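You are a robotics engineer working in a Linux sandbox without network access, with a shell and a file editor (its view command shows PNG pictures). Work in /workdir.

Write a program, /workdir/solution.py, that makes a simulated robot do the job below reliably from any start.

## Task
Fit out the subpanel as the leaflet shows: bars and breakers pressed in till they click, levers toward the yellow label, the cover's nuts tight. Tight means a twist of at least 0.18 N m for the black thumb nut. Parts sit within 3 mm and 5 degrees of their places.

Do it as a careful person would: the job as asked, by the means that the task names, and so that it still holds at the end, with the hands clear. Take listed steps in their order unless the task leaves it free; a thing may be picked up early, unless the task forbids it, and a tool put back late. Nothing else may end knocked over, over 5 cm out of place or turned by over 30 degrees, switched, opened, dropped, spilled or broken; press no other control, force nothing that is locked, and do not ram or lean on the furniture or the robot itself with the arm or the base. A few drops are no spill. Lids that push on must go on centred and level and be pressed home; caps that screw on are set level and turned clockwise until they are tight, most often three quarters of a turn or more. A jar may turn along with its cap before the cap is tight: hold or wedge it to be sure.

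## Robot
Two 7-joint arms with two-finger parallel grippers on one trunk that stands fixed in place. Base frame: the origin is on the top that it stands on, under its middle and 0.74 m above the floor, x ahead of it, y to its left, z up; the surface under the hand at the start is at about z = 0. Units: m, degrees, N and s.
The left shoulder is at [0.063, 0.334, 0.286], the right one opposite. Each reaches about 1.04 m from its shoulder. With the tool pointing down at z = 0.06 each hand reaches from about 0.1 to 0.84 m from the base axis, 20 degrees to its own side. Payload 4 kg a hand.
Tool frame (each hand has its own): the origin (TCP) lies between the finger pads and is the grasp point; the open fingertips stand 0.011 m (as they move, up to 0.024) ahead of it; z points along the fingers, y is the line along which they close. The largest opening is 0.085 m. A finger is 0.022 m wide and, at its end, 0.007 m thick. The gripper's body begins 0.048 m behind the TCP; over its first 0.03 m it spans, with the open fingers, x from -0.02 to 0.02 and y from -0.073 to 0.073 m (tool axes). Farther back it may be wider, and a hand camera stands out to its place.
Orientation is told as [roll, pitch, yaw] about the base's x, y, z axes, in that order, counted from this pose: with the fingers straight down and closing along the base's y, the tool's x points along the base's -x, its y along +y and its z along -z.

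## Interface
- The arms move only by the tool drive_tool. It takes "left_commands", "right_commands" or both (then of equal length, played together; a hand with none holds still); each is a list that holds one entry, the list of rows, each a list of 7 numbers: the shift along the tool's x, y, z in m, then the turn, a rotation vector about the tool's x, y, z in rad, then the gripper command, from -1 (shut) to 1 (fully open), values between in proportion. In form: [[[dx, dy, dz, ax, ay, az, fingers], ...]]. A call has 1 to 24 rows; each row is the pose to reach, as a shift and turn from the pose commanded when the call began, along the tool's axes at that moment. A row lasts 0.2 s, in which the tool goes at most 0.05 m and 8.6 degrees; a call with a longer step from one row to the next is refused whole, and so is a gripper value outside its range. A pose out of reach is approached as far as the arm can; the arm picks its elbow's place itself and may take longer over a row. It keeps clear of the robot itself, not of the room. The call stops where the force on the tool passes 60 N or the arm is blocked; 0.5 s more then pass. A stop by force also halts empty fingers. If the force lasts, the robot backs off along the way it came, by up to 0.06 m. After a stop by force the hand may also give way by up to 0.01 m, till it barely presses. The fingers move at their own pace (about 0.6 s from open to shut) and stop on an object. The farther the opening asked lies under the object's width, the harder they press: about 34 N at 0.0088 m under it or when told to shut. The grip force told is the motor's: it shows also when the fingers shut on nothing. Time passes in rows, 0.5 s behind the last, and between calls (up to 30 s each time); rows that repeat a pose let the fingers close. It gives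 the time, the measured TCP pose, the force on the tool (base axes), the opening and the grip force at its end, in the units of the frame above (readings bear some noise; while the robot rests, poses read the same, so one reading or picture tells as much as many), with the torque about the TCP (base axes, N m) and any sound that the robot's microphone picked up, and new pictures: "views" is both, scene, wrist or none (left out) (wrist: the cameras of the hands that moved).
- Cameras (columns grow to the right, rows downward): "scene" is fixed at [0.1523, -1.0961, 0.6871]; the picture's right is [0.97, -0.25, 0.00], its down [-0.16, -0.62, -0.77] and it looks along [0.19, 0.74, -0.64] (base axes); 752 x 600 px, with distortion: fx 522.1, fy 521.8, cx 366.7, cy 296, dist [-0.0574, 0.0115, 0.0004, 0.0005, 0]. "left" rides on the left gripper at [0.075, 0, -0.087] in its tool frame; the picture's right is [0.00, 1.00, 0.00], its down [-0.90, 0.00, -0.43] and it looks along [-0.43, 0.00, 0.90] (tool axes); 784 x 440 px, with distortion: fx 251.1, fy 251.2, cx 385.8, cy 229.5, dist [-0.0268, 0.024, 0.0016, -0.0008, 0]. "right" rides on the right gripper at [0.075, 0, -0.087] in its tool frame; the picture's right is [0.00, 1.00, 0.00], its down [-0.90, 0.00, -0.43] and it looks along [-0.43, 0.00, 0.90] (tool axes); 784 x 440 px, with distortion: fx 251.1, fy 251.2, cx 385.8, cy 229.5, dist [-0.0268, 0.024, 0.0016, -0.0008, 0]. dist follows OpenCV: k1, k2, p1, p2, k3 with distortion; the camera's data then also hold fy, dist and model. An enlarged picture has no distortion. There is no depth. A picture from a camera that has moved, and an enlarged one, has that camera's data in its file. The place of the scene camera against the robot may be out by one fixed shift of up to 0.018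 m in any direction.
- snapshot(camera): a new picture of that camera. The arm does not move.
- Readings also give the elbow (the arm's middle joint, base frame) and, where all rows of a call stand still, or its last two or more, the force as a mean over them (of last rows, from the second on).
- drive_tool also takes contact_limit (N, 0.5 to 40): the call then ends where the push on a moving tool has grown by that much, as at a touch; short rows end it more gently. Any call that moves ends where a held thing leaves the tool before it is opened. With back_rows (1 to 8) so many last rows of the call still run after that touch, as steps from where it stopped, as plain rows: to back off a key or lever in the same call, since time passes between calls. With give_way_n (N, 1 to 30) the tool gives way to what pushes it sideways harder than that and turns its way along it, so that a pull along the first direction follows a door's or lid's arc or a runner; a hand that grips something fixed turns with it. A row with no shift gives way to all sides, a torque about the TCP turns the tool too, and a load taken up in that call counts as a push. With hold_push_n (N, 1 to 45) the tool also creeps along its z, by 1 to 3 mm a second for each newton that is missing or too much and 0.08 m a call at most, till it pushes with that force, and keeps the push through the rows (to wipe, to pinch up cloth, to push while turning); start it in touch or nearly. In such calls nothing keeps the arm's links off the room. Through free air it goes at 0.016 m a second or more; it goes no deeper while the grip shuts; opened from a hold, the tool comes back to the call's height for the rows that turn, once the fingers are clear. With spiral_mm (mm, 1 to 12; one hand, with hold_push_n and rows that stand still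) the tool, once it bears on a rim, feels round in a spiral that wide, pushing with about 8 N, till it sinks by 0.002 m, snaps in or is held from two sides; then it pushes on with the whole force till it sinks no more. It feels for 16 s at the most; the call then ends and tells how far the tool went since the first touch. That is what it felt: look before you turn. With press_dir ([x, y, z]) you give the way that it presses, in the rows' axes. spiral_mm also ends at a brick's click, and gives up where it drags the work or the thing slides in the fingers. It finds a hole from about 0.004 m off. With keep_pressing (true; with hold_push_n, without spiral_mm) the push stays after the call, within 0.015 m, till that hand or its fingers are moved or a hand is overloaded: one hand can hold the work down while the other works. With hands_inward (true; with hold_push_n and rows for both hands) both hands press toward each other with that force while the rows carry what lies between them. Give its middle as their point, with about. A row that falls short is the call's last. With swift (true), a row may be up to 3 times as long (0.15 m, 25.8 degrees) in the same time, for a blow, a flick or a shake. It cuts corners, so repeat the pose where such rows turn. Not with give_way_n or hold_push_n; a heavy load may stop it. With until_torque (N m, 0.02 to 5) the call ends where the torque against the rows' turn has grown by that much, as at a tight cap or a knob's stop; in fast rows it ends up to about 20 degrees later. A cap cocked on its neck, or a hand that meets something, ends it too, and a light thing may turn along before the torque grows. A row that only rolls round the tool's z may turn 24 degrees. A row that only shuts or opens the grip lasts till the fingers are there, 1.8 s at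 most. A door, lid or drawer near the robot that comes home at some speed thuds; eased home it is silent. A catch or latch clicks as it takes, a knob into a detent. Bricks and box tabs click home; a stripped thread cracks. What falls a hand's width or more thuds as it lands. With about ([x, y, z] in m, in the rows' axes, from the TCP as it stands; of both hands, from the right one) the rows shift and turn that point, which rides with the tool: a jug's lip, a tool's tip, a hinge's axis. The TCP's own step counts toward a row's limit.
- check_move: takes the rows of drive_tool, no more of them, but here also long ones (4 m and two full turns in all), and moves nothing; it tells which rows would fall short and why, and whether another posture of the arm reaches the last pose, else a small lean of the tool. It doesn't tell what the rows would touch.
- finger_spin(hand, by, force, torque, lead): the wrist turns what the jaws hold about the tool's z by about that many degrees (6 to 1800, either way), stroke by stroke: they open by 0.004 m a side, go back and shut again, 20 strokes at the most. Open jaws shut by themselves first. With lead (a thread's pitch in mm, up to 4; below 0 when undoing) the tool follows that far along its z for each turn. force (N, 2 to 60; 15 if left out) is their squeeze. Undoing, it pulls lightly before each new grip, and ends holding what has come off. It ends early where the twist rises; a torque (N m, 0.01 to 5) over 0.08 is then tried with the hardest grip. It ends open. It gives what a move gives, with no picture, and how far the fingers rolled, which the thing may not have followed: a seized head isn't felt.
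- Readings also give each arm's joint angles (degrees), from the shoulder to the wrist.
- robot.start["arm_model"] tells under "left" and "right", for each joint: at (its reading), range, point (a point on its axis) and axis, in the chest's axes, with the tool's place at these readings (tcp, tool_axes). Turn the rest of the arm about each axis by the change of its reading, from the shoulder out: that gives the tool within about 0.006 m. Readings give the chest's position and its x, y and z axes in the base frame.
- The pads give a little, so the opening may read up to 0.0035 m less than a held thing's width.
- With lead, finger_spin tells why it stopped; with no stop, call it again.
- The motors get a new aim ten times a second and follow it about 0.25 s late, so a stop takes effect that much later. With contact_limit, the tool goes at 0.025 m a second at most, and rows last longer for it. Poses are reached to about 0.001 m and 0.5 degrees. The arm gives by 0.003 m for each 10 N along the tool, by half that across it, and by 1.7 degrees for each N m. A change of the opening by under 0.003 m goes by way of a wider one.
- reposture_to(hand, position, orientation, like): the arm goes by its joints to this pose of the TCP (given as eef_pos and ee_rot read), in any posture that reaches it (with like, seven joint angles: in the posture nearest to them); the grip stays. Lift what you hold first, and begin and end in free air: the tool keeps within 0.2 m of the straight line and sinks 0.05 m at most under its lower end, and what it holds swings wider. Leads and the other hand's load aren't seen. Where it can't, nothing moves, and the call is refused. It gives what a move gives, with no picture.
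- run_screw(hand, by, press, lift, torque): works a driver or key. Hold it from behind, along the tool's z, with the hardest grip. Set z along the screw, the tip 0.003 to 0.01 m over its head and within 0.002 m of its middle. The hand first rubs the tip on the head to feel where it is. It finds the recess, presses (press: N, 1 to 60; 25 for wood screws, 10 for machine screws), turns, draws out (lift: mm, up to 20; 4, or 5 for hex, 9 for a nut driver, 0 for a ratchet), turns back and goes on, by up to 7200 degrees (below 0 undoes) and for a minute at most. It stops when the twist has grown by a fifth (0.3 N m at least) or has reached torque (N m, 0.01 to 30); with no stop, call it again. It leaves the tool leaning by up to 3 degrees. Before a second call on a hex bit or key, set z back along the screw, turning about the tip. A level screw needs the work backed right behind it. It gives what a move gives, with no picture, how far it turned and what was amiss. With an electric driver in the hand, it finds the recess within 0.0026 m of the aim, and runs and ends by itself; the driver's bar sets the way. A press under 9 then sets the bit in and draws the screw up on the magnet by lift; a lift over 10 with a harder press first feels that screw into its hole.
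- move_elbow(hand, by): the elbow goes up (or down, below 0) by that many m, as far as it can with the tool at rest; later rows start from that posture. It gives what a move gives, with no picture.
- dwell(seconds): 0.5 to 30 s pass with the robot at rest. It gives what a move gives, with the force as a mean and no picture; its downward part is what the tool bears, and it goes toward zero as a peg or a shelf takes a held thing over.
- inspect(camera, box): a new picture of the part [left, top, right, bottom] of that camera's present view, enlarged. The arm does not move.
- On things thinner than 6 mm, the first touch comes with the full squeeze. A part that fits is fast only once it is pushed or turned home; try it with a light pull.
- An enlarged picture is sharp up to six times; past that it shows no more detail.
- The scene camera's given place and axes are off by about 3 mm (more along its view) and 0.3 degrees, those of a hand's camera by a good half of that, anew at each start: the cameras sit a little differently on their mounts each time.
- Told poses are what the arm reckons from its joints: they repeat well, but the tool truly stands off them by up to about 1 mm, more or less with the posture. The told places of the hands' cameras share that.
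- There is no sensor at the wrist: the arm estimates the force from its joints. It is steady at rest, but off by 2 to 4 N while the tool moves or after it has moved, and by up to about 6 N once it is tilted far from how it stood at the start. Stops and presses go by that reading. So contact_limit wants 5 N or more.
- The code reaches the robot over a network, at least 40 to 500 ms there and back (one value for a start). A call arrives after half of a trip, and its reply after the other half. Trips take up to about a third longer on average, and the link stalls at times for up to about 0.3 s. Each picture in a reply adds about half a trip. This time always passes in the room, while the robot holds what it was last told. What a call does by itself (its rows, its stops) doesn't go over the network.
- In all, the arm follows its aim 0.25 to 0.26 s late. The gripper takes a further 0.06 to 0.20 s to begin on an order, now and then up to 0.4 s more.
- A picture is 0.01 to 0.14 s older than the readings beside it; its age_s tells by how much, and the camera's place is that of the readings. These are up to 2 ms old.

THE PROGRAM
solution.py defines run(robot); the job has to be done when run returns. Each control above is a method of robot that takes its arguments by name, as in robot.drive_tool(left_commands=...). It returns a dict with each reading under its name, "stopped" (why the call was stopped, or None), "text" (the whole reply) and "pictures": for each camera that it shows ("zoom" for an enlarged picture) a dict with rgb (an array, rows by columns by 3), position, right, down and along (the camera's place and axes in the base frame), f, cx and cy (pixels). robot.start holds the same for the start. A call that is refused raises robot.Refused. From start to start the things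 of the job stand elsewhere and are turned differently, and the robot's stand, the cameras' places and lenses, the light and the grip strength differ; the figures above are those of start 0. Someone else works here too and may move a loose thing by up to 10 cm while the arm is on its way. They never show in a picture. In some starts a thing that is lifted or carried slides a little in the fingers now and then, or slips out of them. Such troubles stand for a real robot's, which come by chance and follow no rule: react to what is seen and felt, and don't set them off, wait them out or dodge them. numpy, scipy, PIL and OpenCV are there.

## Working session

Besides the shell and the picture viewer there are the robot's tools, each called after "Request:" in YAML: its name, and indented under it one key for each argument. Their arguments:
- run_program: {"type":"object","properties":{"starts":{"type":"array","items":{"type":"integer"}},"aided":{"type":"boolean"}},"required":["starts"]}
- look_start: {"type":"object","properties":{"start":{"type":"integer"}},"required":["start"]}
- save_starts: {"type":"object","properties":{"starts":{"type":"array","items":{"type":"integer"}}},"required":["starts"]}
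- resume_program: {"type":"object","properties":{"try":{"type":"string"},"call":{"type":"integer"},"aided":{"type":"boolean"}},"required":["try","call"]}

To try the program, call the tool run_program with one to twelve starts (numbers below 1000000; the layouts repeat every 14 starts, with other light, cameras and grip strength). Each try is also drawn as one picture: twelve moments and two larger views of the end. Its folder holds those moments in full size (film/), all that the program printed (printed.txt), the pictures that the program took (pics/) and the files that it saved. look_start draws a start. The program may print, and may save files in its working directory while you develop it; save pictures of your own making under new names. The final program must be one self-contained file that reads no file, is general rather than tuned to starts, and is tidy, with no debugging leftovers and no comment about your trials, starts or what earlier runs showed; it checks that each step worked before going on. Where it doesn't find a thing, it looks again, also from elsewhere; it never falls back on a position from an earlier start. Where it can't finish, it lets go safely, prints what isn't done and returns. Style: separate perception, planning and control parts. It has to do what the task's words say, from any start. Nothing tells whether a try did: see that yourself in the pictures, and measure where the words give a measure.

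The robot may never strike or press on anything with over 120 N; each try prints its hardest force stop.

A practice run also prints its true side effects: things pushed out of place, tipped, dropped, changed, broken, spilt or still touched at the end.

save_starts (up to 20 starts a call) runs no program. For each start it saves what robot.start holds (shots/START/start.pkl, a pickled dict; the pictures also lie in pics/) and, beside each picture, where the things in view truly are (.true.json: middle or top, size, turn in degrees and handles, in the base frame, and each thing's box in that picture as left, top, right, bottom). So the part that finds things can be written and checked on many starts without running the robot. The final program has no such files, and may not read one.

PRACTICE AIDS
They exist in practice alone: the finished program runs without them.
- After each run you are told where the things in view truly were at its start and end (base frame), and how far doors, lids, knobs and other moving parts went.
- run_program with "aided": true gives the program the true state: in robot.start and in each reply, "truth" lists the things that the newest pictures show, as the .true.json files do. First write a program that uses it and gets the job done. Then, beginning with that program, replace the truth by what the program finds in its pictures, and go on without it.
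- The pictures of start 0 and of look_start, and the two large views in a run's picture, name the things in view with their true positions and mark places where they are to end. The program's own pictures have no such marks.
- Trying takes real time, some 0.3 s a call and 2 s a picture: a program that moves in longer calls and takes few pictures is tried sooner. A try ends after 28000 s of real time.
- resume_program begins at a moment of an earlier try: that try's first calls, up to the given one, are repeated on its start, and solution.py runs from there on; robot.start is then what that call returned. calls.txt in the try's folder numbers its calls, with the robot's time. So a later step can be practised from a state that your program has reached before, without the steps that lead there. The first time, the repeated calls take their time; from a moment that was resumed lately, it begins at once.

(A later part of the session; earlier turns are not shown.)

```bash
cd /workdir; cat src/20_fit.py src/30_find.py
```

```text
# ======================================================================================================================
# Perception: pictures, and models fitted to their edges
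# ======================================================================================================================

class Picture:
    """One picture from a hand's camera. `fix` corrects the told camera pose; the gripper hides a part of the view."""

    PALEST_WOOD = -0.5

    def __init__(self, data, fix, tool, opening):
        self.rgb = np.asarray(data['rgb'])
        self.smooth = cv2.GaussianBlur(self.rgb, (0, 0), 0.7)
        axes = np.array([data['right'], data['down'], data['along']], float).T
        self.told = frame(data['position'], Rotation.from_matrix(axes).as_matrix())
        self.focal = np.array([data['f'], data.get('fy', data['f'])], float)
        self.centre = np.array([data['cx'], data['cy']], float)
        self.size = np.array(self.rgb.shape[1::-1])
        self.fix, self.tool = fix, tool
        self.hand = [(gripper_shape(round(opening / MM), camera=False, pad=1.5), tool)]

    @property
    def pose(self):
        return nudged(self.told, self.fix, self.told)

    @property
    def eye(self):
        return self.pose[:3, 3]

    def project(self, points, pose=None):
        local = carry(inverse(self.pose if pose is None else pose), points)
        return self.centre + self.focal * local[..., :2] / np.maximum(local[..., 2:], 1e-3)

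    def rays(self, pixels):
        flat = (np.asarray(pixels, float).reshape(-1, 2) - self.centre) / self.focal
        return unit(np.c_[flat, np.ones(len(flat))]) @ self.pose[:3, :3].T

    def on_level(self, pixels, z):
        """Where the pixels' rays meet the level z."""
        rays = self.rays(pixels)
        return self.eye + rays * ((z - self.eye[2]) / np.minimum(rays[:, 2], -1e-3))[:, None]

    def holds(self, pixels, border=2):
        return ((pixels > border) & (pixels < self.size - 1 - border)).all(-1)

    def shown(self, bodies):
        """A mask of the pixels in which any of these bodies, or the hand, should show."""
        pixels = np.stack(np.meshgrid(*(np.arange(1.5, n, 4) for n in self.size)), -1)
        depth = cast([*bodies, *self.hand], self.eye, self.rays(pixels))[0].reshape(pixels.shape[:2])
        mask = cv2.dilate(np.isfinite(depth).astype(np.uint8), np.ones((3, 3), np.uint8))
        return cv2.resize(mask, tuple(self.size.tolist()), interpolation=cv2.INTER_NEAREST) > 0

    def logs(self):
        return np.ascontiguousarray(np.log(self.smooth + np.float32(8)).transpose(2, 0, 1))

    def coolness(self):
        """About zero on wood, higher on white, grey and black, lower in the shadows on wood."""
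        cool = self.logs[2] - self.logs[0]
        return cool - min(np.percentile(cool, 25), self.PALEST_WOOD)

    def colours(self):
        """Masks of the colours that tell the parts apart."""
        red, green, blue = self.logs
        bright = self.smooth.max(2) / np.percentile(self.smooth.max(2), 80)
        masks = {'red': (red - green > 0.8) & (green - blue < 0.5), 'green': (green - red > 0.05) & (2 * green - red - blue > 0.35) & (green > blue),
                 'blue': (blue - green > 0.15) & (blue - red > 0.4),
                 'yellow': (green - blue > 0.65) & (red - green < 0.42 * (green - blue)) & (bright > 0.4)}
        plain = ~np.any(list(masks.values()), 0)
        return {**masks, 'black': plain & (bright < np.select([self.coolness > 0.15, self.coolness > 0], [0.5, 0.4], 0.15)),
                'dim': plain & (bright < 0.4), 'pale': (self.coolness > 0.25) & (bright > 0.4),
                'brass': (red - blue > 0.5) & (bright > 0.5)}


def sample(image, pixels):
    pixels = pixels.astype(np.float32)
    return cv2.remap(image, pixels[..., 0], pixels[..., 1], cv2.INTER_LINEAR, borderMode=cv2.BORDER_REPLICATE).astype(np.float32)


def cast(bodies, eye, rays):
    """The depth and material that each ray meets first among (shape, pose) pairs."""
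    depth, material = np.full(len(rays), np.inf), np.full(len(rays), TABLE)
    for shape, pose in bodies:
        found, kind = shape.cast(carry(inverse(pose), eye), rays @ pose[:3, :3])
        material, depth = np.where(found < depth, kind, material), np.minimum(found, depth)
    return depth, material


class Outline:
    """The edge points of a posed shape that a picture should show, each with the change of colour across it."""

    LEAST_CONTRAST = 45

    def __init__(self, picture, shape, pose, others=()):
        self.picture, eye = picture, picture.eye
        local, tangents = shape.edges(carry(inverse(pose), eye))
        index = np.flatnonzero(picture.holds(picture.project(carry(pose, local)), 3))
        points = carry(pose, local[index])
        reach = np.linalg.norm(points - eye, axis=1)
        rays = unit(points - eye)
        bodies = [(shape, pose), *others, *picture.hand]
        seen = cast(bodies, eye, rays)[0] > reach - 0.4 * MM
        across = np.cross(rays, tangents[index] @ pose[:3, :3].T)
        seen &= np.linalg.norm(across, axis=1) > 0.25
        index, points, reach, rays, across = index[seen], points[seen], reach[seen], rays[seen], unit(across[seen])
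        steps = np.array([-2.2, -0.3, 0.3, 2.2])[:, None, None] / picture.focal[0]
        sides = cast(bodies, eye, unit(rays + steps * across).reshape(-1, 3))[1].reshape(4, -1)
        change = PALETTE[sides[2]] - PALETTE[sides[1]]
        keep = (sides[0] == sides[1]) & (sides[2] == sides[3]) & (sides != HAND).all(0)
        keep &= np.linalg.norm(change, axis=1) > self.LEAST_CONTRAST
        self.index, self.sides, self.change = index[keep], sides[1:3, keep], unit(change[keep])
        self.local, points = local[self.index], points[keep]
        self.pixels = picture.project(points)
        self.along = unit(picture.project(points + 1e-4 * tangents[self.index] @ pose[:3, :3].T) - self.pixels)
        aside = (picture.project(points + 1e-4 * across[keep]) - self.pixels) / 1e-4
        normal = self.along[:, ::-1] * (1, -1)
        self.normal = normal * np.sign((normal * aside).sum(1))[:, None]
        self.scale = float(np.median(np.abs((normal * aside).sum(1)))) if len(points) else 1.0

    def __len__(self):
        return len(self.local)

    def profiles(self, reach):
        """How steeply the colour changes in the expected way, at offsets (pixels) across each edge point."""
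        step = max(0.5, reach / 30)
        offsets = np.arange(-math.ceil(reach / step) - 2, math.ceil(reach / step) + 3) * step
        line = self.pixels[:, None] + offsets[:, None] * self.normal[:, None]
        colour = sum(sample(self.picture.smooth, line + k * self.along[:, None]) for k in (-1.5, 0, 1.5)) / 3
        level = (colour * self.change[:, None]).sum(2)
        span = 2 if step < 0.8 else 1
        slope = level[:, 2 + span:level.shape[1] - 2 + span] - level[:, 2 - span:-2 - span]
        return offsets[2:-2], slope

    def strength(self, slope):
        """Slopes as shares from 0 to 1, high only at the steepest place around."""
        around = cv2.dilate(slope.astype(np.float32), np.ones((1, 9), np.uint8))
        return np.clip(slope / np.maximum(around, 1e-3), 0, 1) ** 3 * np.clip((slope - 3) / 22, 0, 1)

    def match(self, reach):
        """The offset of the best edge within reach of each point, and a weight for it."""
        offsets, slope = self.profiles(reach)
        peaks = np.zeros_like(slope)
        peaks[:, 1:-1] = np.where((slope[:, 1:-1] >= slope[:, :-2]) & (slope[:, 1:-1] > slope[:, 2:]), slope[:, 1:-1], 0)
        best = np.clip((np.sqrt(np.maximum(peaks, 0)) * np.exp(-0.5 * (offsets / reach) ** 2)).argmax(1), 1, len(offsets) - 2)
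        rows = np.arange(len(best))
        a, b, c = slope[rows, best - 1], slope[rows, best], slope[rows, best + 1]
        fine = np.clip((c - a) / np.maximum(2 * (2 * b - a - c), 1e-6), -0.5, 0.5)
        return offsets[best] + fine * (offsets[1] - offsets[0]), np.clip((peaks[rows, best] - 4) / 25, 0, 1)

    def offsets(self, pose, camera=None):
        """How far (pixels) the edge points move across their edges with another pose of the thing or the camera."""
        return ((self.picture.project(carry(pose, self.local), camera) - self.pixels) * self.normal).sum(1)


# A pose, and the share of the edges expected there that were found.
Fit = collections.namedtuple('Fit', 'pose score')


def twists(**ranges):
    """A grid of twists; each of x, y, z (mm) and rx, ry, rz (degrees) is given as (reach, step)."""
    axes = []
    for name, size in zip(('x', 'y', 'z', 'rx', 'ry', 'rz'), spreads(1, 1, 1, 1, 1, 1)):
        reach, step = ranges.get(name, (0, 1))
        axes.append(np.arange(-int(reach / step), int(reach / step) + 1) * step * size)
    return np.stack(np.meshgrid(*axes), -1).reshape(-1, 6)


def spreads(x, y, z, rx, ry, rz):
    return np.r_[np.array([x, y, z]) * MM, np.radians([rx, ry, rz])]


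def vote(pictures, shape, pose, grid, others=(), pivot=None):
    """The best of the poses that the grid's twists lead to, by the edges that each would explain."""
    pivot = frame(carry(pose, shape.middle)) if pivot is None else pivot
    total, count = np.zeros(len(grid)), 0
    for picture in pictures:
        outline = Outline(picture, shape, pose, others)
        if len(outline) < 5:
            continue
        slopes = np.stack([outline.offsets(nudged(pose, 1e-4 * e, pivot)) for e in np.eye(6)], 1) / 1e-4
        thin = max(1, len(outline) // 300)
        moved = slopes[::thin] @ grid.T
        offsets, slope = outline.profiles(min(np.abs(moved).max() + 2, 150))
        step = offsets[1] - offsets[0]
        blur = max(2, round(1.2 * MM * outline.scale / step))
        strength = cv2.dilate(outline.strength(slope)[::thin], np.ones((1, blur | 1), np.uint8))
        strength = cv2.GaussianBlur(strength, (0, 0), sigmaX=0.5 * blur + 0.3, sigmaY=0.01)
        cells = np.clip(np.round((moved - offsets[0]) / step), 0, len(offsets) - 1).astype(np.int32)
        total += np.take_along_axis(strength, cells, 1).sum(0) * thin
        count += len(outline)
    return Fit(nudged(pose, grid[total.argmax()], pivot), total.max() / (count + 10)) if count else Fit(pose, 0.0)


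def refine(pictures, shape, pose, spread, others=(), pivot=None, reaches=(2.5, 1.5, 0.8, 0.6), camera_spread=None):
    """Draw the pose onto the pictures' edges, sought within each of `reaches` (mm) in turn.

    `spread` tells how far the pose may stray. With `camera_spread`, the correction that the pictures share is fitted too.
    """
    pivot = frame(carry(pose, shape.middle)) if pivot is None else pivot
    state, score = np.zeros(6), 0.0
    if camera_spread is not None:
        state, spread = np.r_[state, pictures[0].fix], np.r_[spread, camera_spread]
    for reach in reaches:
        outlines = [o for o in (Outline(p, shape, nudged(pose, state[:6], pivot), others) for p in pictures) if len(o) >= 5]
        if not outlines:
            return Fit(pose, 0.0)

        def moved(s):
            cameras = [nudged(o.picture.told, s[6:], o.picture.told) if len(s) > 6 else None for o in outlines]
            return np.concatenate([o.offsets(nudged(pose, s[:6], pivot), c) for o, c in zip(outlines, cameras)])

        slopes = np.stack([moved(state + 1e-5 * e) for e in np.eye(len(state))], 1) / 1e-5
        reach_px = [max(2.0, reach * MM * o.scale) for o in outlines]
        found, weight = (np.concatenate(v) for v in zip(*[o.match(r) for o, r in zip(outlines, reach_px)]))
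        width = np.concatenate([np.full(len(o), r) for o, r in zip(outlines, reach_px)])
        noise = np.concatenate([np.full(len(o), 1.0 + 0.3 * MM * o.scale) for o in outlines])
        change = np.zeros(len(state))
        for narrow in (1.0, 0.6, 0.4, 0.4):
            w = weight / (1 + ((found - slopes @ change) / (narrow * width)) ** 2) ** 2 / noise ** 2
            normal = slopes.T @ (w[:, None] * slopes) + np.diag(spread ** -2.0)
            change = np.linalg.solve(normal, slopes.T @ (w * found) - state / spread ** 2)
        state = state + change
        if camera_spread is not None:
            pictures[0].fix[:] = state[6:]
        hit = np.abs(found - slopes @ change) < noise
        score = float((np.minimum(1.5 * weight, 1) * hit).sum() / (len(hit) + 5))
    return Fit(nudged(pose, state[:6], pivot), score)


# ======================================================================================================================
# Perception: finding the things
# ======================================================================================================================

LEAST_SCORE = 0.42


class TopView:
    """The table from straight above, sharp at one level, pieced together from pictures."""

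    CELL = 0.003

    def __init__(self, pictures, level, x=(-0.06, 0.72), y=(-0.9, 0.9)):
        self.pictures = pictures
        self.points = np.stack(np.broadcast_arrays(np.arange(*x, self.CELL)[None], np.arange(*y, self.CELL)[:, None], level), -1)
        self.pixels = [p.project(self.points) for p in pictures]
        slant = np.stack([np.where(p.holds(pixels) & (sample(p.shown([]).astype(np.uint8), pixels) == 0),
                                   np.linalg.norm(self.points - p.eye, axis=2) / (p.eye[2] - level), np.inf)
                          for p, pixels in zip(pictures, self.pixels)])
        self.source, self.seen = slant.argmin(0), slant.min(0) < 2

    def of(self, feature):
        """The map of a feature, which is a function of a picture."""
        layers = np.stack([sample(feature(p), pixels) for p, pixels in zip(self.pictures, self.pixels)])
        return np.take_along_axis(layers, self.source[None], 0)[0]

    def slabs(self, feature, length, width, yaws=range(0, 180, 4), flanks=((0, 1), (0, -1), (1, 0), (-1, 0)), without=()):
        """Poses of the rectangles in which a feature stands most clearly higher than on their flanks."""
        seen = self.seen & (self.of(lambda p: p.shown(without).astype(np.uint8)) == 0)
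        layers = np.dstack([self.of(feature) * seen, seen]).astype(np.float32)
        side = int(math.hypot(*seen.shape))
        cells, rim = np.maximum(np.round((np.array([length, width]) - 0.004) / self.CELL), 1).astype(int), 4
        found = []
        for yaw in yaws:
            warp = cv2.getRotationMatrix2D((seen.shape[1] / 2, seen.shape[0] / 2), yaw, 1)
            warp[:, 2] += (side - np.array(seen.shape[::-1])) / 2
            turned = cv2.warpAffine(layers, warp, (side, side))

            def mean(size, least_seen):
                total = cv2.blur(turned, tuple(size.tolist()))
                return np.where(total[..., 1] > least_seen, total[..., 0] / np.maximum(total[..., 1], 0.01), np.nan)

            around = [mean(np.array([rim, cells[1]]), 0.2), mean(np.array([cells[0], rim]), 0.2)]
            inside, steps = mean(cells, 0.6), []
            for flank in flanks:
                offset = np.array(flank) * ((cells + rim) // 2 + 2)
                steps.append(inside - np.roll(around[abs(flank[1])], -offset[::-1], (0, 1)))
            steps = np.clip(np.nan_to_num(steps), -0.1, 0.8)
            score = cv2.blur((steps.min(0) + steps.mean(0)).astype(np.float32), (3, 3))
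            for _ in range(3):
                _, best, _, peak = cv2.minMaxLoc(score)
                cv2.circle(score, peak, 15, -1, -1)
                x, y = cv2.invertAffineTransform(warp) @ (*peak, 1) * self.CELL + self.points[0, 0, :2]
                found.append((best, standing(x, y, 0, yaw)))
        poses = []
        for _, pose in sorted(found, key=lambda f: -f[0]):
            if all(distance(pose, p) > 0.03 for p in poses):
                poses.append(pose)
        return poses[:4]


def paleness(picture):
    return np.clip(picture.coolness, 0, 0.5)


def darkness(picture):
    return -np.log(picture.smooth[..., 2] + np.float32(25))


def best_views(pictures, point, count):
    """The pictures that show the point from most nearly above."""
    showing = [p for p in pictures if p.holds(p.project(point), 12)]
    return sorted(showing, key=lambda p: np.linalg.norm((p.eye - point)[:2]))[:count]


def settle_on(pictures, shape, guesses, others=(), reach=10, turn_reach=6):
    """The best fit near any of the guesses for something that rests on the table or on a tray."""
    grid = twists(x=(reach, 2), y=(reach, 2), rz=(turn_reach, min(turn_reach, math.degrees(0.002 / shape.radius))))
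    fits = sorted((vote(pictures, shape, guess, grid, others) for guess in guesses), key=lambda f: -f.score)
    fits = [refine(pictures, shape, fit.pose, spreads(4, 4, 1.5, 0.1, 0.1, 6), others) for fit in fits[:2]]
    return max(fits, key=lambda f: f.score, default=Fit(np.eye(4), 0.0))


def find_large(pictures, shape, guesses):
    """The best fit in the two nearest views; as two cameras need not agree, it is judged in each view alone."""
    fits = [settle_on(best_views(pictures, guess[:3, 3], 2), shape, [guess], reach=16, turn_reach=4) for guess in guesses]
    best = max(fits, key=lambda f: f.score)
    alone = [settle_on([picture], shape, [best.pose], turn_reach=1) for picture in best_views(pictures, best.pose[:3, 3], 2)]
    return Fit(best.pose, max([best.score, sum(fit.score for fit in alone) / 2]))


def find_housing(pictures, shape=HOUSING):
    """By its grey box or its dark row of slots. Which way round it stands is left open."""
    guesses = TopView(pictures, 0.06).slabs(paleness, 0.31, 0.194) + TopView(pictures, 0.034).slabs(darkness, 0.2115, 0.086)
    if shape is not HOUSING:
        guesses += [guess @ turn('z', 180) for guess in guesses]
    return find_large(pictures, shape, guesses)


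def label_evidence(pictures, pose):
    """Above zero where the yellow label is on the front wall of the housing so posed, below where it is on the back."""
    evidence = 0.0
    for side in (1, -1):
        points = carry(pose, np.array([(x, -97.3 * side, z) for x in range(-40, 41, 5) for z in range(38, 56, 3)]) * MM)
        shares = []
        for picture in pictures:
            pixels, facing = picture.project(points), -side * unit(picture.eye - points.mean(0)) @ pose[:3, 1]
            if facing > 0.15 and picture.holds(pixels).all():
                column, row = np.round(pixels).astype(int).T
                if not picture.shown([])[row, column].any():
                    red, green, blue = picture.logs[:, row, column]
                    shares.append(np.mean((green - blue > 0.65) & (red - green < 0.6 * (green - blue))))
        evidence += side * (max(shares, default=0.3) - 0.3)
    return evidence


def find_leaflet(pictures, known):
    """By the pale strip along its lower edge."""
    view = TopView(pictures, 0.008, x=(0.42, 0.67), y=(-0.6, 0.6))
    strip = view.slabs(paleness, 0.42, 0.02, range(-114, -64, 2), ((0, -1),), known)[0]
    pose = leaflet_pose(*carry(strip, (0, -0.007, 0))[:2], yaw_of(strip))
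    return Fit(pose, settle_on(pictures, LEAFLET, [pose], known, reach=14, turn_reach=3).score)


def colour_agreement(picture, kind, pose, others):
    """How well the black and the telling colour of a part, so posed, match those in the picture.

    A nut's outline is much the same either way round, so black seen in the place of brass, or the reverse, weighs heavily.
    """
    pixels_per_mm = picture.focal[0] * MM / np.linalg.norm(picture.eye - pose[:3, 3])
    corners, step = picture.project(carry(pose, kind.shape.corners)), max(1, round(1.2 * pixels_per_mm))
    low, high = (np.clip(v, 0, picture.size - 1).astype(int) for v in (corners.min(0) - 4 * step, corners.max(0) + 4 * step))
    column, row = np.meshgrid(*(np.arange(a, b + 1, step) for a, b in zip(low, high)))
    rays = picture.rays(np.stack([column, row], -1))
    depth, material = (v.reshape(row.shape) for v in cast([(kind.shape, pose)], picture.eye, rays))
    other_depth = cast([*others, *picture.hand], picture.eye, rays)[0].reshape(row.shape)
    counted = np.isinf(other_depth) | (depth < other_depth)
    agreement = []
    for colour in {kind.mark, 'black'} & {MATERIALS[m] for m in kind.shape.material} & set(picture.colours):
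        expected, found = (material == MATERIALS.index(colour)) & counted, picture.colours[colour][row, column] & counted
        possible = np.isfinite(depth) if colour == 'pale' else expected
        shares = [(a & (cv2.dilate(b.astype(np.uint8), None) > 0)).sum() / (a.sum() + 5) for a, b in ((expected, found), (found, possible))]
        agreement.append(np.prod(shares))
    swapped = 0
    for expected, found in itertools.permutations(('black', 'brass')) if kind is NUT else ():
        core = cv2.erode(((material == MATERIALS.index(expected)) & counted).astype(np.uint8), None) > 0
        swapped += (core & picture.colours[found][row, column]).sum() / (np.isfinite(depth).sum() + 5)
    return float(np.mean(agreement)) * math.exp(-8 * swapped)


def judged(picture, kind, fit, others):
    return Thing(kind.shape, fit.pose, kind, fit.score ** 0.65 * colour_agreement(picture, kind, fit.pose, others) ** 0.35)


def in_plain_view(picture, point, others):
    clear = cast([*others, *picture.hand], picture.eye, unit(point - picture.eye)[None])[0][0] > np.linalg.norm(point - picture.eye)
    return clear and picture.holds(picture.project(point), 25)


def seen_again(picture, part, others):
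    """The part as another picture shows it near its place."""
    return judged(picture, part.kind, settle_on([picture], part.shape, [part.pose], others), others)


def along_bar(picture, part, others):
    """A bar looks much the same when it is shifted by the spacing of its screws: the best of these places."""
    if part.kind not in (GROUND_BAR, NEUTRAL_BAR):
        return part
    poses = (part.pose @ shift(x=i * SCREW_SPACING * MM) for i in range(-3, 4))
    fits = (refine([picture], part.shape, pose, spreads(2, 2, 1.5, 0.1, 0.1, 2), others) for pose in poses)
    return max((judged(picture, part.kind, fit, others) for fit in fits), key=lambda thing: thing.score)


def part_on_ray(picture, kind, pixel, rests, others, level=0.002):
    """The best fit of a part that has a patch of its telling colour at this pixel."""
    found = []
    for rest, first in itertools.product(rests, (0, 180)):
        span = 360 // len(kind.turns) if abs(rest[2, 2]) > 0.99 else 360
        if first >= span:
            continue
        guesses = []
        for patch, yaw in itertools.product(kind.patches, range(first, min(first + 180, span), 20)):
            pose = standing(0, 0, level, yaw) @ rest
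            centre = carry(pose, patch)
            guesses.append(shift(*(picture.on_level(pixel, centre[2])[0] - centre)) @ pose)
        fit = settle_on([picture], kind.shape, guesses, others, reach=min(12, kind.shape.radius / MM / 4), turn_reach=10)
        found.append(along_bar(picture, judged(picture, kind, fit, others), others))
    return max(found, key=lambda t: t.score)


def blobs(picture, colour, others):
    """The middles of the patches of a colour that have a part's size and that no known thing explains."""
    pixels_per_mm = picture.focal[0] * MM / (picture.eye[2] - 0.03)
    mask = (picture.colours[colour] & ~picture.shown(others)).astype(np.uint8)
    outlines = cv2.findContours(mask, cv2.RETR_LIST, cv2.CHAIN_APPROX_SIMPLE)[0]
    cv2.drawContours(mask, [hole for hole in outlines if cv2.contourArea(hole) < 400 * pixels_per_mm ** 2], -1, 1, cv2.FILLED)
    size = cv2.getStructuringElement(cv2.MORPH_ELLIPSE, (round(6 * pixels_per_mm) | 1,) * 2)
    mask = cv2.morphologyEx(mask, cv2.MORPH_OPEN if colour in ('black', 'dim') else cv2.MORPH_CLOSE, size)
    least, most = {'black': (200, 3000), 'dim': (400, 900), 'green': (35, 6000)}.get(colour, (150, 6000))
    for contour in cv2.findContours(mask, cv2.RETR_EXTERNAL, cv2.CHAIN_APPROX_SIMPLE)[0]:
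        moments = cv2.moments(cv2.convexHull(contour))
        if moments['m00'] > 0:
            pixel = np.array([moments['m10'], moments['m01']]) / moments['m00']
            spot = picture.on_level(pixel, 0.03)[0]
            area = moments['m00'] * (((spot - picture.eye) @ picture.pose[:3, 2]) / picture.focal[0] / MM) ** 2
            if least < area < most and picture.holds(pixel, 8):
                yield pixel


def find_parts(pictures, wanted, table):
    """The wanted parts (a list of kinds) that show in the pictures besides the things known."""
    found, known = [], table.bodies()

    def keep(candidates):
        for part in sorted(candidates, key=lambda t: -t.score):
            alone = all(t.shape.gap(carry(inverse(t.pose), [part.middle]))[0] > 0.008 for t in found)
            if part.score > LEAST_SCORE and alone and sum(t.kind is part.kind for t in found) < wanted.count(part.kind):
                found.append(part)
                known.append((part.shape, part.pose))

    def explained(picture, pixel, candidates):
        bodies = [(t.shape, t.pose) for t in candidates if t.score > 0.8]
        return np.isfinite(cast(bodies, picture.eye, picture.rays(pixel))[0][0])

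    if COVER in wanted:
        guesses = TopView(pictures, 0.007, y=table.span).slabs(darkness, 0.207, 0.052, without=known)
        fit = find_large(pictures, COVER.shape, [shift(z=0.003) @ guess for guess in guesses])
        keep([Thing(COVER.shape, fit.pose, COVER, fit.score)])
    for colour in ('green', 'blue', 'red', 'yellow', 'black', 'pale'):
        kinds = [kind for kind in dict.fromkeys(wanted) if kind.mark == colour]
        if not kinds:
            continue
        if colour == 'pale':
            hiding = [body for body in known if body[0] is not COVER.shape]
            slabs = TopView(pictures, 0.018, y=table.span).slabs(paleness, 0.106, 0.014, range(0, 180, 6), without=hiding)
            seeds = [(p, p.project(spot)) for spot in (s[:3, 3] + 0.018 * UP for s in slabs) for p in best_views(pictures, spot, 2)]
        else:
            shades = itertools.product(pictures, ('black', 'dim') if colour == 'black' else (colour,))
            seeds = [(p, pixel) for p, shade in shades for pixel in blobs(p, shade, known) if table.holds(p.on_level(pixel, 0.03)[0])]
        candidates = []
        for picture, pixel in sorted(seeds, key=lambda seed: seed[0].rays(seed[1])[0, 2]):
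            if not explained(picture, pixel, candidates):
                parts = [part_on_ray(picture, kind, pixel, kind.rests[:1], known) for kind in kinds]
                if max(t.score for t in parts) < 0.8:
                    tumbled = max((part_on_ray(picture, kind, pixel, kind.rests[1:], known) for kind in kinds), key=lambda t: t.score)
                    tumbled.score -= 0.08
                    parts.append(tumbled)
                candidates.append(max(parts, key=lambda t: t.score))
        keep(candidates)
    return found


def find_span(pictures):
    """Where the table ends to the right and to the left: between these ends the rows of the top view are bright."""
    view = TopView(pictures, 0.0, x=(0.12, 0.54))
    y, profile = view.points[:, 0, 1], np.percentile(view.of(lambda p: p.smooth[..., 1]), 88, axis=1)
    bright = np.clip(profile / np.median(profile[np.abs(y) < 0.25]) - 0.62, -0.15, 0.15) * (view.seen.mean(1) > 0.7)
    middle = max(y[np.abs(y) < 0.35], key=lambda middle: bright[np.abs(y - middle) < TABLE_WIDTH / 2].sum())
    return middle - TABLE_WIDTH / 2, middle + TABLE_WIDTH / 2


def find_room(pictures, table):
    """Places on the bare wood, or under loose parts: x, y and how far the wood reaches around each."""
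    view = TopView(pictures, 0.0, x=(0.05, 0.62), y=table.span)
    wood = cv2.medianBlur((np.abs(view.of(lambda p: p.coolness) - 0.03) < 0.26).astype(np.uint8), 9) > 0
    vacant = view.of(lambda p: p.shown([(t.shape, t.pose) for t in table.parts if t.kind is not COVER]).astype(np.uint8)) > 0
    room = cv2.distanceTransform(np.pad((wood | vacant) & view.seen, 1).astype(np.uint8), cv2.DIST_L2, 5)[1:-1, 1:-1]
    return np.dstack([view.points[..., :2], room * view.CELL])[::3, ::3].reshape(-1, 3)
```

```bash
cd /workdir; cat src/35_track.py src/40_kin.py src/60_arm.py
```

```text
# ======================================================================================================================
# Perception: following things closely
# ======================================================================================================================

# A part that is seen within this distance of where it was expected has not been moved.
STAYING = 8 * MM


def calibrate(pictures, housing, others):
    """Fit the housing and the camera's place on its hand together, from pictures taken with the hand turned about.

    Each picture alone shows the housing off by the camera's own error, which turns with the hand: that gives a first guess.
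    """
    pictures[0].fix[:] = 0
    fits = [settle_on([picture], housing.shape, [housing.pose], others, reach=14, turn_reach=3) for picture in pictures]
    equations = np.vstack([fit.score ** 2 * np.c_[np.eye(3, 2), -picture.told[:3, :3], fit.pose[:3, 3] - TABLE_LEVEL * UP]
                           for fit, picture in zip(fits, pictures)] + [0.1 * np.eye(3, 6, 2)])
    x, y, *pictures[0].fix[:3] = np.linalg.lstsq(equations[:, :5], equations[:, 5], rcond=None)[0]
    guess = standing(x, y, TABLE_LEVEL, yaw_of(max(fits, key=lambda fit: fit.score).pose))
    return refine(pictures, housing.shape, guess, spreads(5, 5, 0.01, 0.01, 0.01, 3), others,
                  reaches=(3, 2, 1, 0.7, 0.6), camera_spread=spreads(2, 2, 3, 0.3, 0.3, 0.3))


def refit_housing(picture, housing, others, point):
    """The housing as it stands now, most exact at the given point."""
    def from_guess(pose):
        return refine([picture], housing.shape, pose, spreads(2, 2, 0.7, 0.1, 0.1, 0.7), others, frame(point))

    fit = from_guess(housing.pose)
    if fit.score < 0.7:
        wide = from_guess(vote([picture], housing.shape, housing.pose, twists(x=(12, 1.5), y=(12, 1.5), rz=(4, 0.5)), others).pose)
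        fit = wide if wide.score > fit.score + 0.12 else fit
    return fit


def refit_resting(picture, part, others):
    """A loose part from close by. Where it is not clear how it lies, the other ways are tried too."""
    kind, found, rivals = part.kind, seen_again(picture, part, others), []
    if found.score < 0.85:
        rivals.append(judged(picture, kind, settle_on([picture], kind.shape, [found.pose], others, reach=28), others))
    if kind is not COVER and (found.score < 0.6 or kind is NUT):
        rivals.append(part_on_ray(picture, kind, picture.project(carry(found.pose, kind.patches.mean(0))), kind.rests, others))
    return along_bar(picture, max([found, *rivals], key=lambda thing: thing.score + 0.04 * (thing is found)), others)


def refit_closer(earlier, picture, part, others):
    """A loose part from just above. If it has stayed where the earlier picture showed it, both pictures count."""
    found = along_bar(picture, seen_again(picture, part, others), others)
    if distance(found.pose, part.pose) > STAYING:
        return found
    return judged(picture, part.kind, refine([earlier, picture], part.shape, found.pose, spreads(3, 3, 3, 0.1, 0.1, 3), others), others)


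def refit_seated(picture, kind, seated, others):
    """A part that should be at this pose in the housing. A nut may still be anywhere on its stud."""
    if not kind.thread:
        return refine([picture], kind.shape, seated, spreads(1, 1, 1, 1, 1, 1), others)
    guess = vote([picture], kind.shape, seated @ shift(z=3 * MM), twists(x=(5, 1), y=(5, 1), z=(6, 3)), others)
    return refine([picture], kind.shape, guess.pose, spreads(2, 2, 4, 0.1, 0.1, 0.1), others)


def refit_held(picture, shape, taken, latest, others):
    """A part's pose in the tool's frame, given how it was taken and how it was last seen.

    It can slide between the pads, though hardly upward, and turn about the line along which they close.
    Of two fits that are about as good, the one that needs the smaller slide is believed.
    """
    tool = picture.tool

    def merit(fit):
        slide = inverse(tool) @ fit.pose @ inverse(taken)
        size = math.hypot(np.linalg.norm(slide[[0, 2], 3]) / MM, math.degrees(rotation_vector(slide[:3, :3])[1]) / 2)
        return fit.score - 0.012 * size - 0.03 * max(0, -slide[2, 3] / MM - 1)

    kept = [refine([picture], shape, tool @ hold, spreads(0.7, 0.7, 0.4, 0.5, 0.8, 0.8), others, tool) for hold in (taken, latest)]
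    guesses = [vote([picture], shape, tool @ shift(z=sunk * MM) @ taken, twists(x=(7, 0.5), ry=(12, 1)), others, tool)
               for sunk in np.arange(0, 15, 2.5)]
    slid = [refine([picture], shape, guess.pose, spreads(1, 0.7, 1, 0.5, 2, 1), others, tool, (1.5, 1, 0.7, 0.6)) for guess in guesses]
    fit = max(kept + slid, key=lambda fit: merit(fit) + 0.03 * any(fit is other for other in kept))
    return Fit(inverse(tool) @ fit.pose, fit.score)

# ======================================================================================================================
# Planning: the arms' kinematics
# ======================================================================================================================

class Chain:
    """One arm's joints, from the model that the robot tells at its start. Angles are in radians."""

    WRIST_TO_TCP = 0.31
    MARGINS = np.radians([6, 6, 6, 0, 6, 6, 6])

    def __init__(self, start, side):
        model = start['arm_model'][side]
        chest = frame(start['chest position'], np.array(start['chest axes']).T)
        self.zero = np.radians(model['at'])
        self.low, self.high = np.radians(model['range']).T + np.array([self.MARGINS, -self.MARGINS])
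        self.low[3], self.high[3] = self.low[3] + math.radians(8), self.high[3] - math.radians(1)
        self.points, self.axes = carry(chest, model['point']), unit(np.array(model['axis']) @ chest[:3, :3].T)
        self.tool = chest @ frame(model['tcp'], Rotation.from_matrix(np.array(model['tool_axes']).T).as_matrix())
        self.cross = np.array([np.cross(np.eye(3), axis) for axis in self.axes])
        self.foot = self.points[0, :2]

    def forward(self, joints):
        """The tool's pose, and a point on each joint's axis with that axis."""
        change = (joints - self.zero)[:, None, None]
        turns = np.eye(3) + np.sin(change) * self.cross + (1 - np.cos(change)) * (self.cross @ self.cross)
        axes, offset = np.eye(3), np.zeros(3)
        points, directions = np.empty((7, 3)), np.empty((7, 3))
        for i in range(7):
            points[i], directions[i] = axes @ self.points[i] + offset, axes @ self.axes[i]
            axes = axes @ turns[i]
            offset = points[i] - axes @ self.points[i]
        return frame(offset, axes) @ self.tool, points, directions

    def swing(self, joints):
        """The first joint's angle that points the arm at where its wrist is in this posture."""
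        x, y = self.forward(joints)[1][5, :2] - self.foot
        return math.atan2(y, x) * np.sign(self.axes[0, 2])

    def solve(self, pose, near=None, leeway=0.0):
        """Joint angles for a tool pose with the elbow straight up, or None. A leeway (m) loosens the joints' limits."""
        wrist = pose[:3, 3] - self.WRIST_TO_TCP * pose[:3, 2] - self.points[1]
        if not 0.22 - leeway < np.linalg.norm(wrist) < 0.75 + leeway:
            return None
        if near is None:
            joints = np.radians([0.0, 25, 0, 90, 0, 65, 0])
            joints[0] = math.atan2(wrist[1], wrist[0]) * np.sign(self.axes[0, 2])
            tool, _, directions = self.forward(joints)
            spin = tool[:3, :3].T @ pose[:3, :3]
            joints[6] = math.atan2(spin[1, 0] - spin[0, 1], spin[0, 0] + spin[1, 1]) * np.sign(directions[6] @ tool[:3, 2])
        else:
            joints = near.copy()
        free = [0, 1, 3, 4, 5, 6]
        for _ in range(25):
            tool, points, directions = self.forward(joints)
            error = np.r_[pose[:3, 3] - tool[:3, 3], 0.3 * cv2.Rodrigues(pose[:3, :3] @ tool[:3, :3].T)[0][:, 0]]
            if np.abs(error).max() < 0.3 * MM:
                if near is None:
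                    joints = (joints + np.pi) % (2 * np.pi) - np.pi
                return joints if (np.minimum(joints - self.low, self.high - joints) > -2 * leeway).all() else None
            slopes = np.vstack([np.cross(directions, tool[:3, 3] - points).T, 0.3 * directions.T])[:, free]
            step = slopes.T @ np.linalg.solve(slopes @ slopes.T + 1e-4 * np.eye(6), error)
            joints[free] += step / max(1, np.abs(step).max() / 0.5)
        return None

    def links(self, joints):
        """Balls that cover the column, upper arm, forearm and wrist: their centres, radii, and which link each is of."""
        tool, points, _ = self.forward(joints)
        corners = [np.r_[self.foot, 0.02], points[1], points[3], points[5], tool[:3, 3] - 0.15 * tool[:3, 2]]
        centres = np.vstack([np.linspace(a, b, 12) for a, b in itertools.pairwise(corners)])
        return centres, np.repeat([0.047, 0.055, 0.048, 0.043], 12), np.repeat(range(4), 12)


# ======================================================================================================================
# Control: one arm
# ======================================================================================================================

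class Link:
    """The line to the robot. It keeps the last readings, and whether the last sound was that of a catch taking."""

    def __init__(self, robot):
        self.robot, self.readings, self.clicked = robot, dict(robot.start), False

    def call(self, control, **arguments):
        try:
            reply = getattr(self.robot, control)(**arguments)
        except self.robot.Refused as refusal:
            raise Trouble(f'{control} was refused: {refusal}') from None
        for sound in re.findall('snap|click|pop', str(reply.get('heard'))):
            self.clicked = sound != 'pop'
        self.readings.update(reply)
        return reply


class Arm:
    """Moves one hand by poses in the base frame and takes its camera's pictures."""

    def __init__(self, link, side):
        self.link, self.side, self.outward = link, side, 1 if side == 'left' else -1
        self.chain = Chain(link.readings, side)
        self.aim, self.opening, self.stopped = self.pose, FULL_OPENING, None
        self.camera_fix, self.calibrated = np.zeros(6), False
        lens = link.readings['pictures'][side]
        self.focal, self.centre = lens['f'], np.array([lens['cx'], lens['cy']])
        self.picture_size = np.array(lens['rgb'].shape[1::-1])

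    def reading(self, name):
        return np.array(self.link.readings[f'{self.side}_{name}'], float)

    @property
    def pose(self):
        return frame(self.reading('eef_pos'), Rotation.from_euler('xyz', self.reading('ee_rot'), degrees=True).as_matrix() @ TOOL_DOWN)

    @property
    def joints(self):
        return np.radians(self.reading('joint angles'))

    @property
    def width(self):
        return float(self.reading('gripper_width'))

    def command(self, control, goal, **arguments):
        """Make a call that should end at the goal. Returns whether it got there without a stop."""
        self.stopped = self.link.call(control, **arguments)['stopped']
        self.aim = self.pose if self.stopped or goal is None else goal
        return not self.stopped

    def rows(self, poses, openings):
        rows = []
        for pose, opening in zip(poses, openings):
            step, fingers = inverse(self.aim) @ pose, float(np.clip(2 * opening / FULL_OPENING - 1, -1, 1))
            rows.append([*step[:3, 3].tolist(), *rotation_vector(step[:3, :3]).tolist(), fingers])
        return {f'{self.side}_commands': [rows]}

    def follow(self, poses, **options):
        """Drive through the poses, one to a row. Returns whether the last one was commanded without a stop."""
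        parts = (poses[first:first + 24] for first in range(0, len(poses), 24))
        return all(self.command('drive_tool', part[-1], views='none', **self.rows(part, [self.opening] * 24), **options) for part in parts)

    def steps(self, waypoints, step, rest=0):
        """Rows along the waypoints, none longer than `step` or 7.5 degrees, easing in and out."""
        poses = [self.aim, *waypoints]
        lengths = [max(distance(a, b) / step, angle_between(a, b) / 7.5, 1e-6) for a, b in itertools.pairwise(poses)]
        marks = np.r_[0, np.cumsum(lengths)]
        sizes = np.ones(math.ceil(marks[-1] - 1e-3) or 1)
        if len(sizes) > 2:
            sizes = np.r_[0.35, 0.7, sizes[2:], 0.65, 0.3]
        rows = []
        for mark in np.cumsum(sizes) / sizes.sum() * marks[-1]:
            i = min(np.searchsorted(marks, mark, 'right') - 1, len(lengths) - 1)
            rows.append(blend(poses[i], poses[i + 1], min(1.0, (mark - marks[i]) / lengths[i])))
        return rows + rows[-1:] * rest

    def move(self, *waypoints, step=0.044, rest=0, **options):
        return self.follow(self.steps(waypoints, step, rest), **options)

    def settle(self, target):
        """Go to a pose nearby in free air and take out what error remains."""
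        self.move(target, step=0.02, rest=1)
        for _ in range(2):
            if distance(self.pose, target) < 0.3 * MM and angle_between(self.pose, target) < 0.25:
                break
            self.aim = self.pose
            self.follow([target] * 2)

    def lower(self, depth, force):
        """Go straight down slowly until the push has grown by the force. Returns whether it did."""
        return not self.move(shift(z=-depth) @ self.aim, step=1.8 * MM, contact_limit=force)

    def reposture(self, joints, halvings=4):
        """Go by the joints to a posture, in shorter stretches if the way is refused as a whole."""
        pose = self.chain.forward(joints)[0]
        angles = Rotation.from_matrix(pose[:3, :3] @ TOOL_DOWN).as_euler('xyz', degrees=True)
        try:
            return self.command('reposture_to', pose, hand=self.side, position=pose[:3, 3].tolist(), orientation=angles.tolist(),
                                like=np.degrees(joints).tolist())
        except Trouble:
            if not halvings:
                raise
        return all(self.reposture(goal, halvings - 1) for goal in ((self.joints + joints) / 2, joints))

    def set_fingers(self, opening):
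        self.opening = min(opening, FULL_OPENING)
        self.follow([self.aim])

    def stroke(self, poses, squeeze, stages):
        """Shut the fingers to `squeeze` and turn through the poses, in so many stages.

        Returns whether the opening changed from stage to stage: the pads then slide over the ridges of what they hold.
        """
        self.set_fingers(squeeze)
        widths = [self.width]
        for stage in np.array_split(poses, stages):
            if not self.follow(list(stage)):
                raise Trouble(f'the {self.side} hand was stopped: {self.stopped}')
            widths.append(self.width)
        return np.ptp(widths) > 0.5 * MM

    def meets_torque(self, torque, degrees):
        """Turn what is between the fingers clockwise, by so many degrees at most. Returns whether it resists with the torque."""
        self.command('finger_spin', None, hand=self.side, by=degrees, force=30, torque=torque, lead=THREAD_PITCH / MM)
        self.opening = self.width
        return 'torque' in str(self.stopped)

    def look(self, points, margin=0.0):
        """An enlarged picture that holds these points and a margin around them."""
        local = carry(inverse(self.pose @ CAMERA_ON_TOOL), np.atleast_2d(points))
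        depth = np.maximum(local[:, 2:], 0.02)
        pixels, border = self.centre + self.focal * local[:, :2] / depth, self.focal * margin / depth + 4
        low, high = (np.clip(v, 0, self.picture_size) for v in ((pixels - border).min(0), (pixels + border).max(0)))
        size = self.picture_size * max(((high - low) / self.picture_size).max(), 1 / 6)
        corner = np.clip((low + high - size) / 2, 0, self.picture_size - size)
        return self.picture(corner, size)

    def look_around(self, share):
        """A picture of a share of the camera's view, on the side away from the fingers."""
        return self.picture(np.array([self.picture_size[0] * (1 - share) / 2, 0]), self.picture_size * share)

    def picture(self, corner, size):
        reply = self.link.call('inspect', camera=self.side, box=[int(round(v)) for v in (*corner, *(corner + size))])
        return Picture(reply['pictures']['zoom'], self.camera_fix, self.pose, self.width)
```

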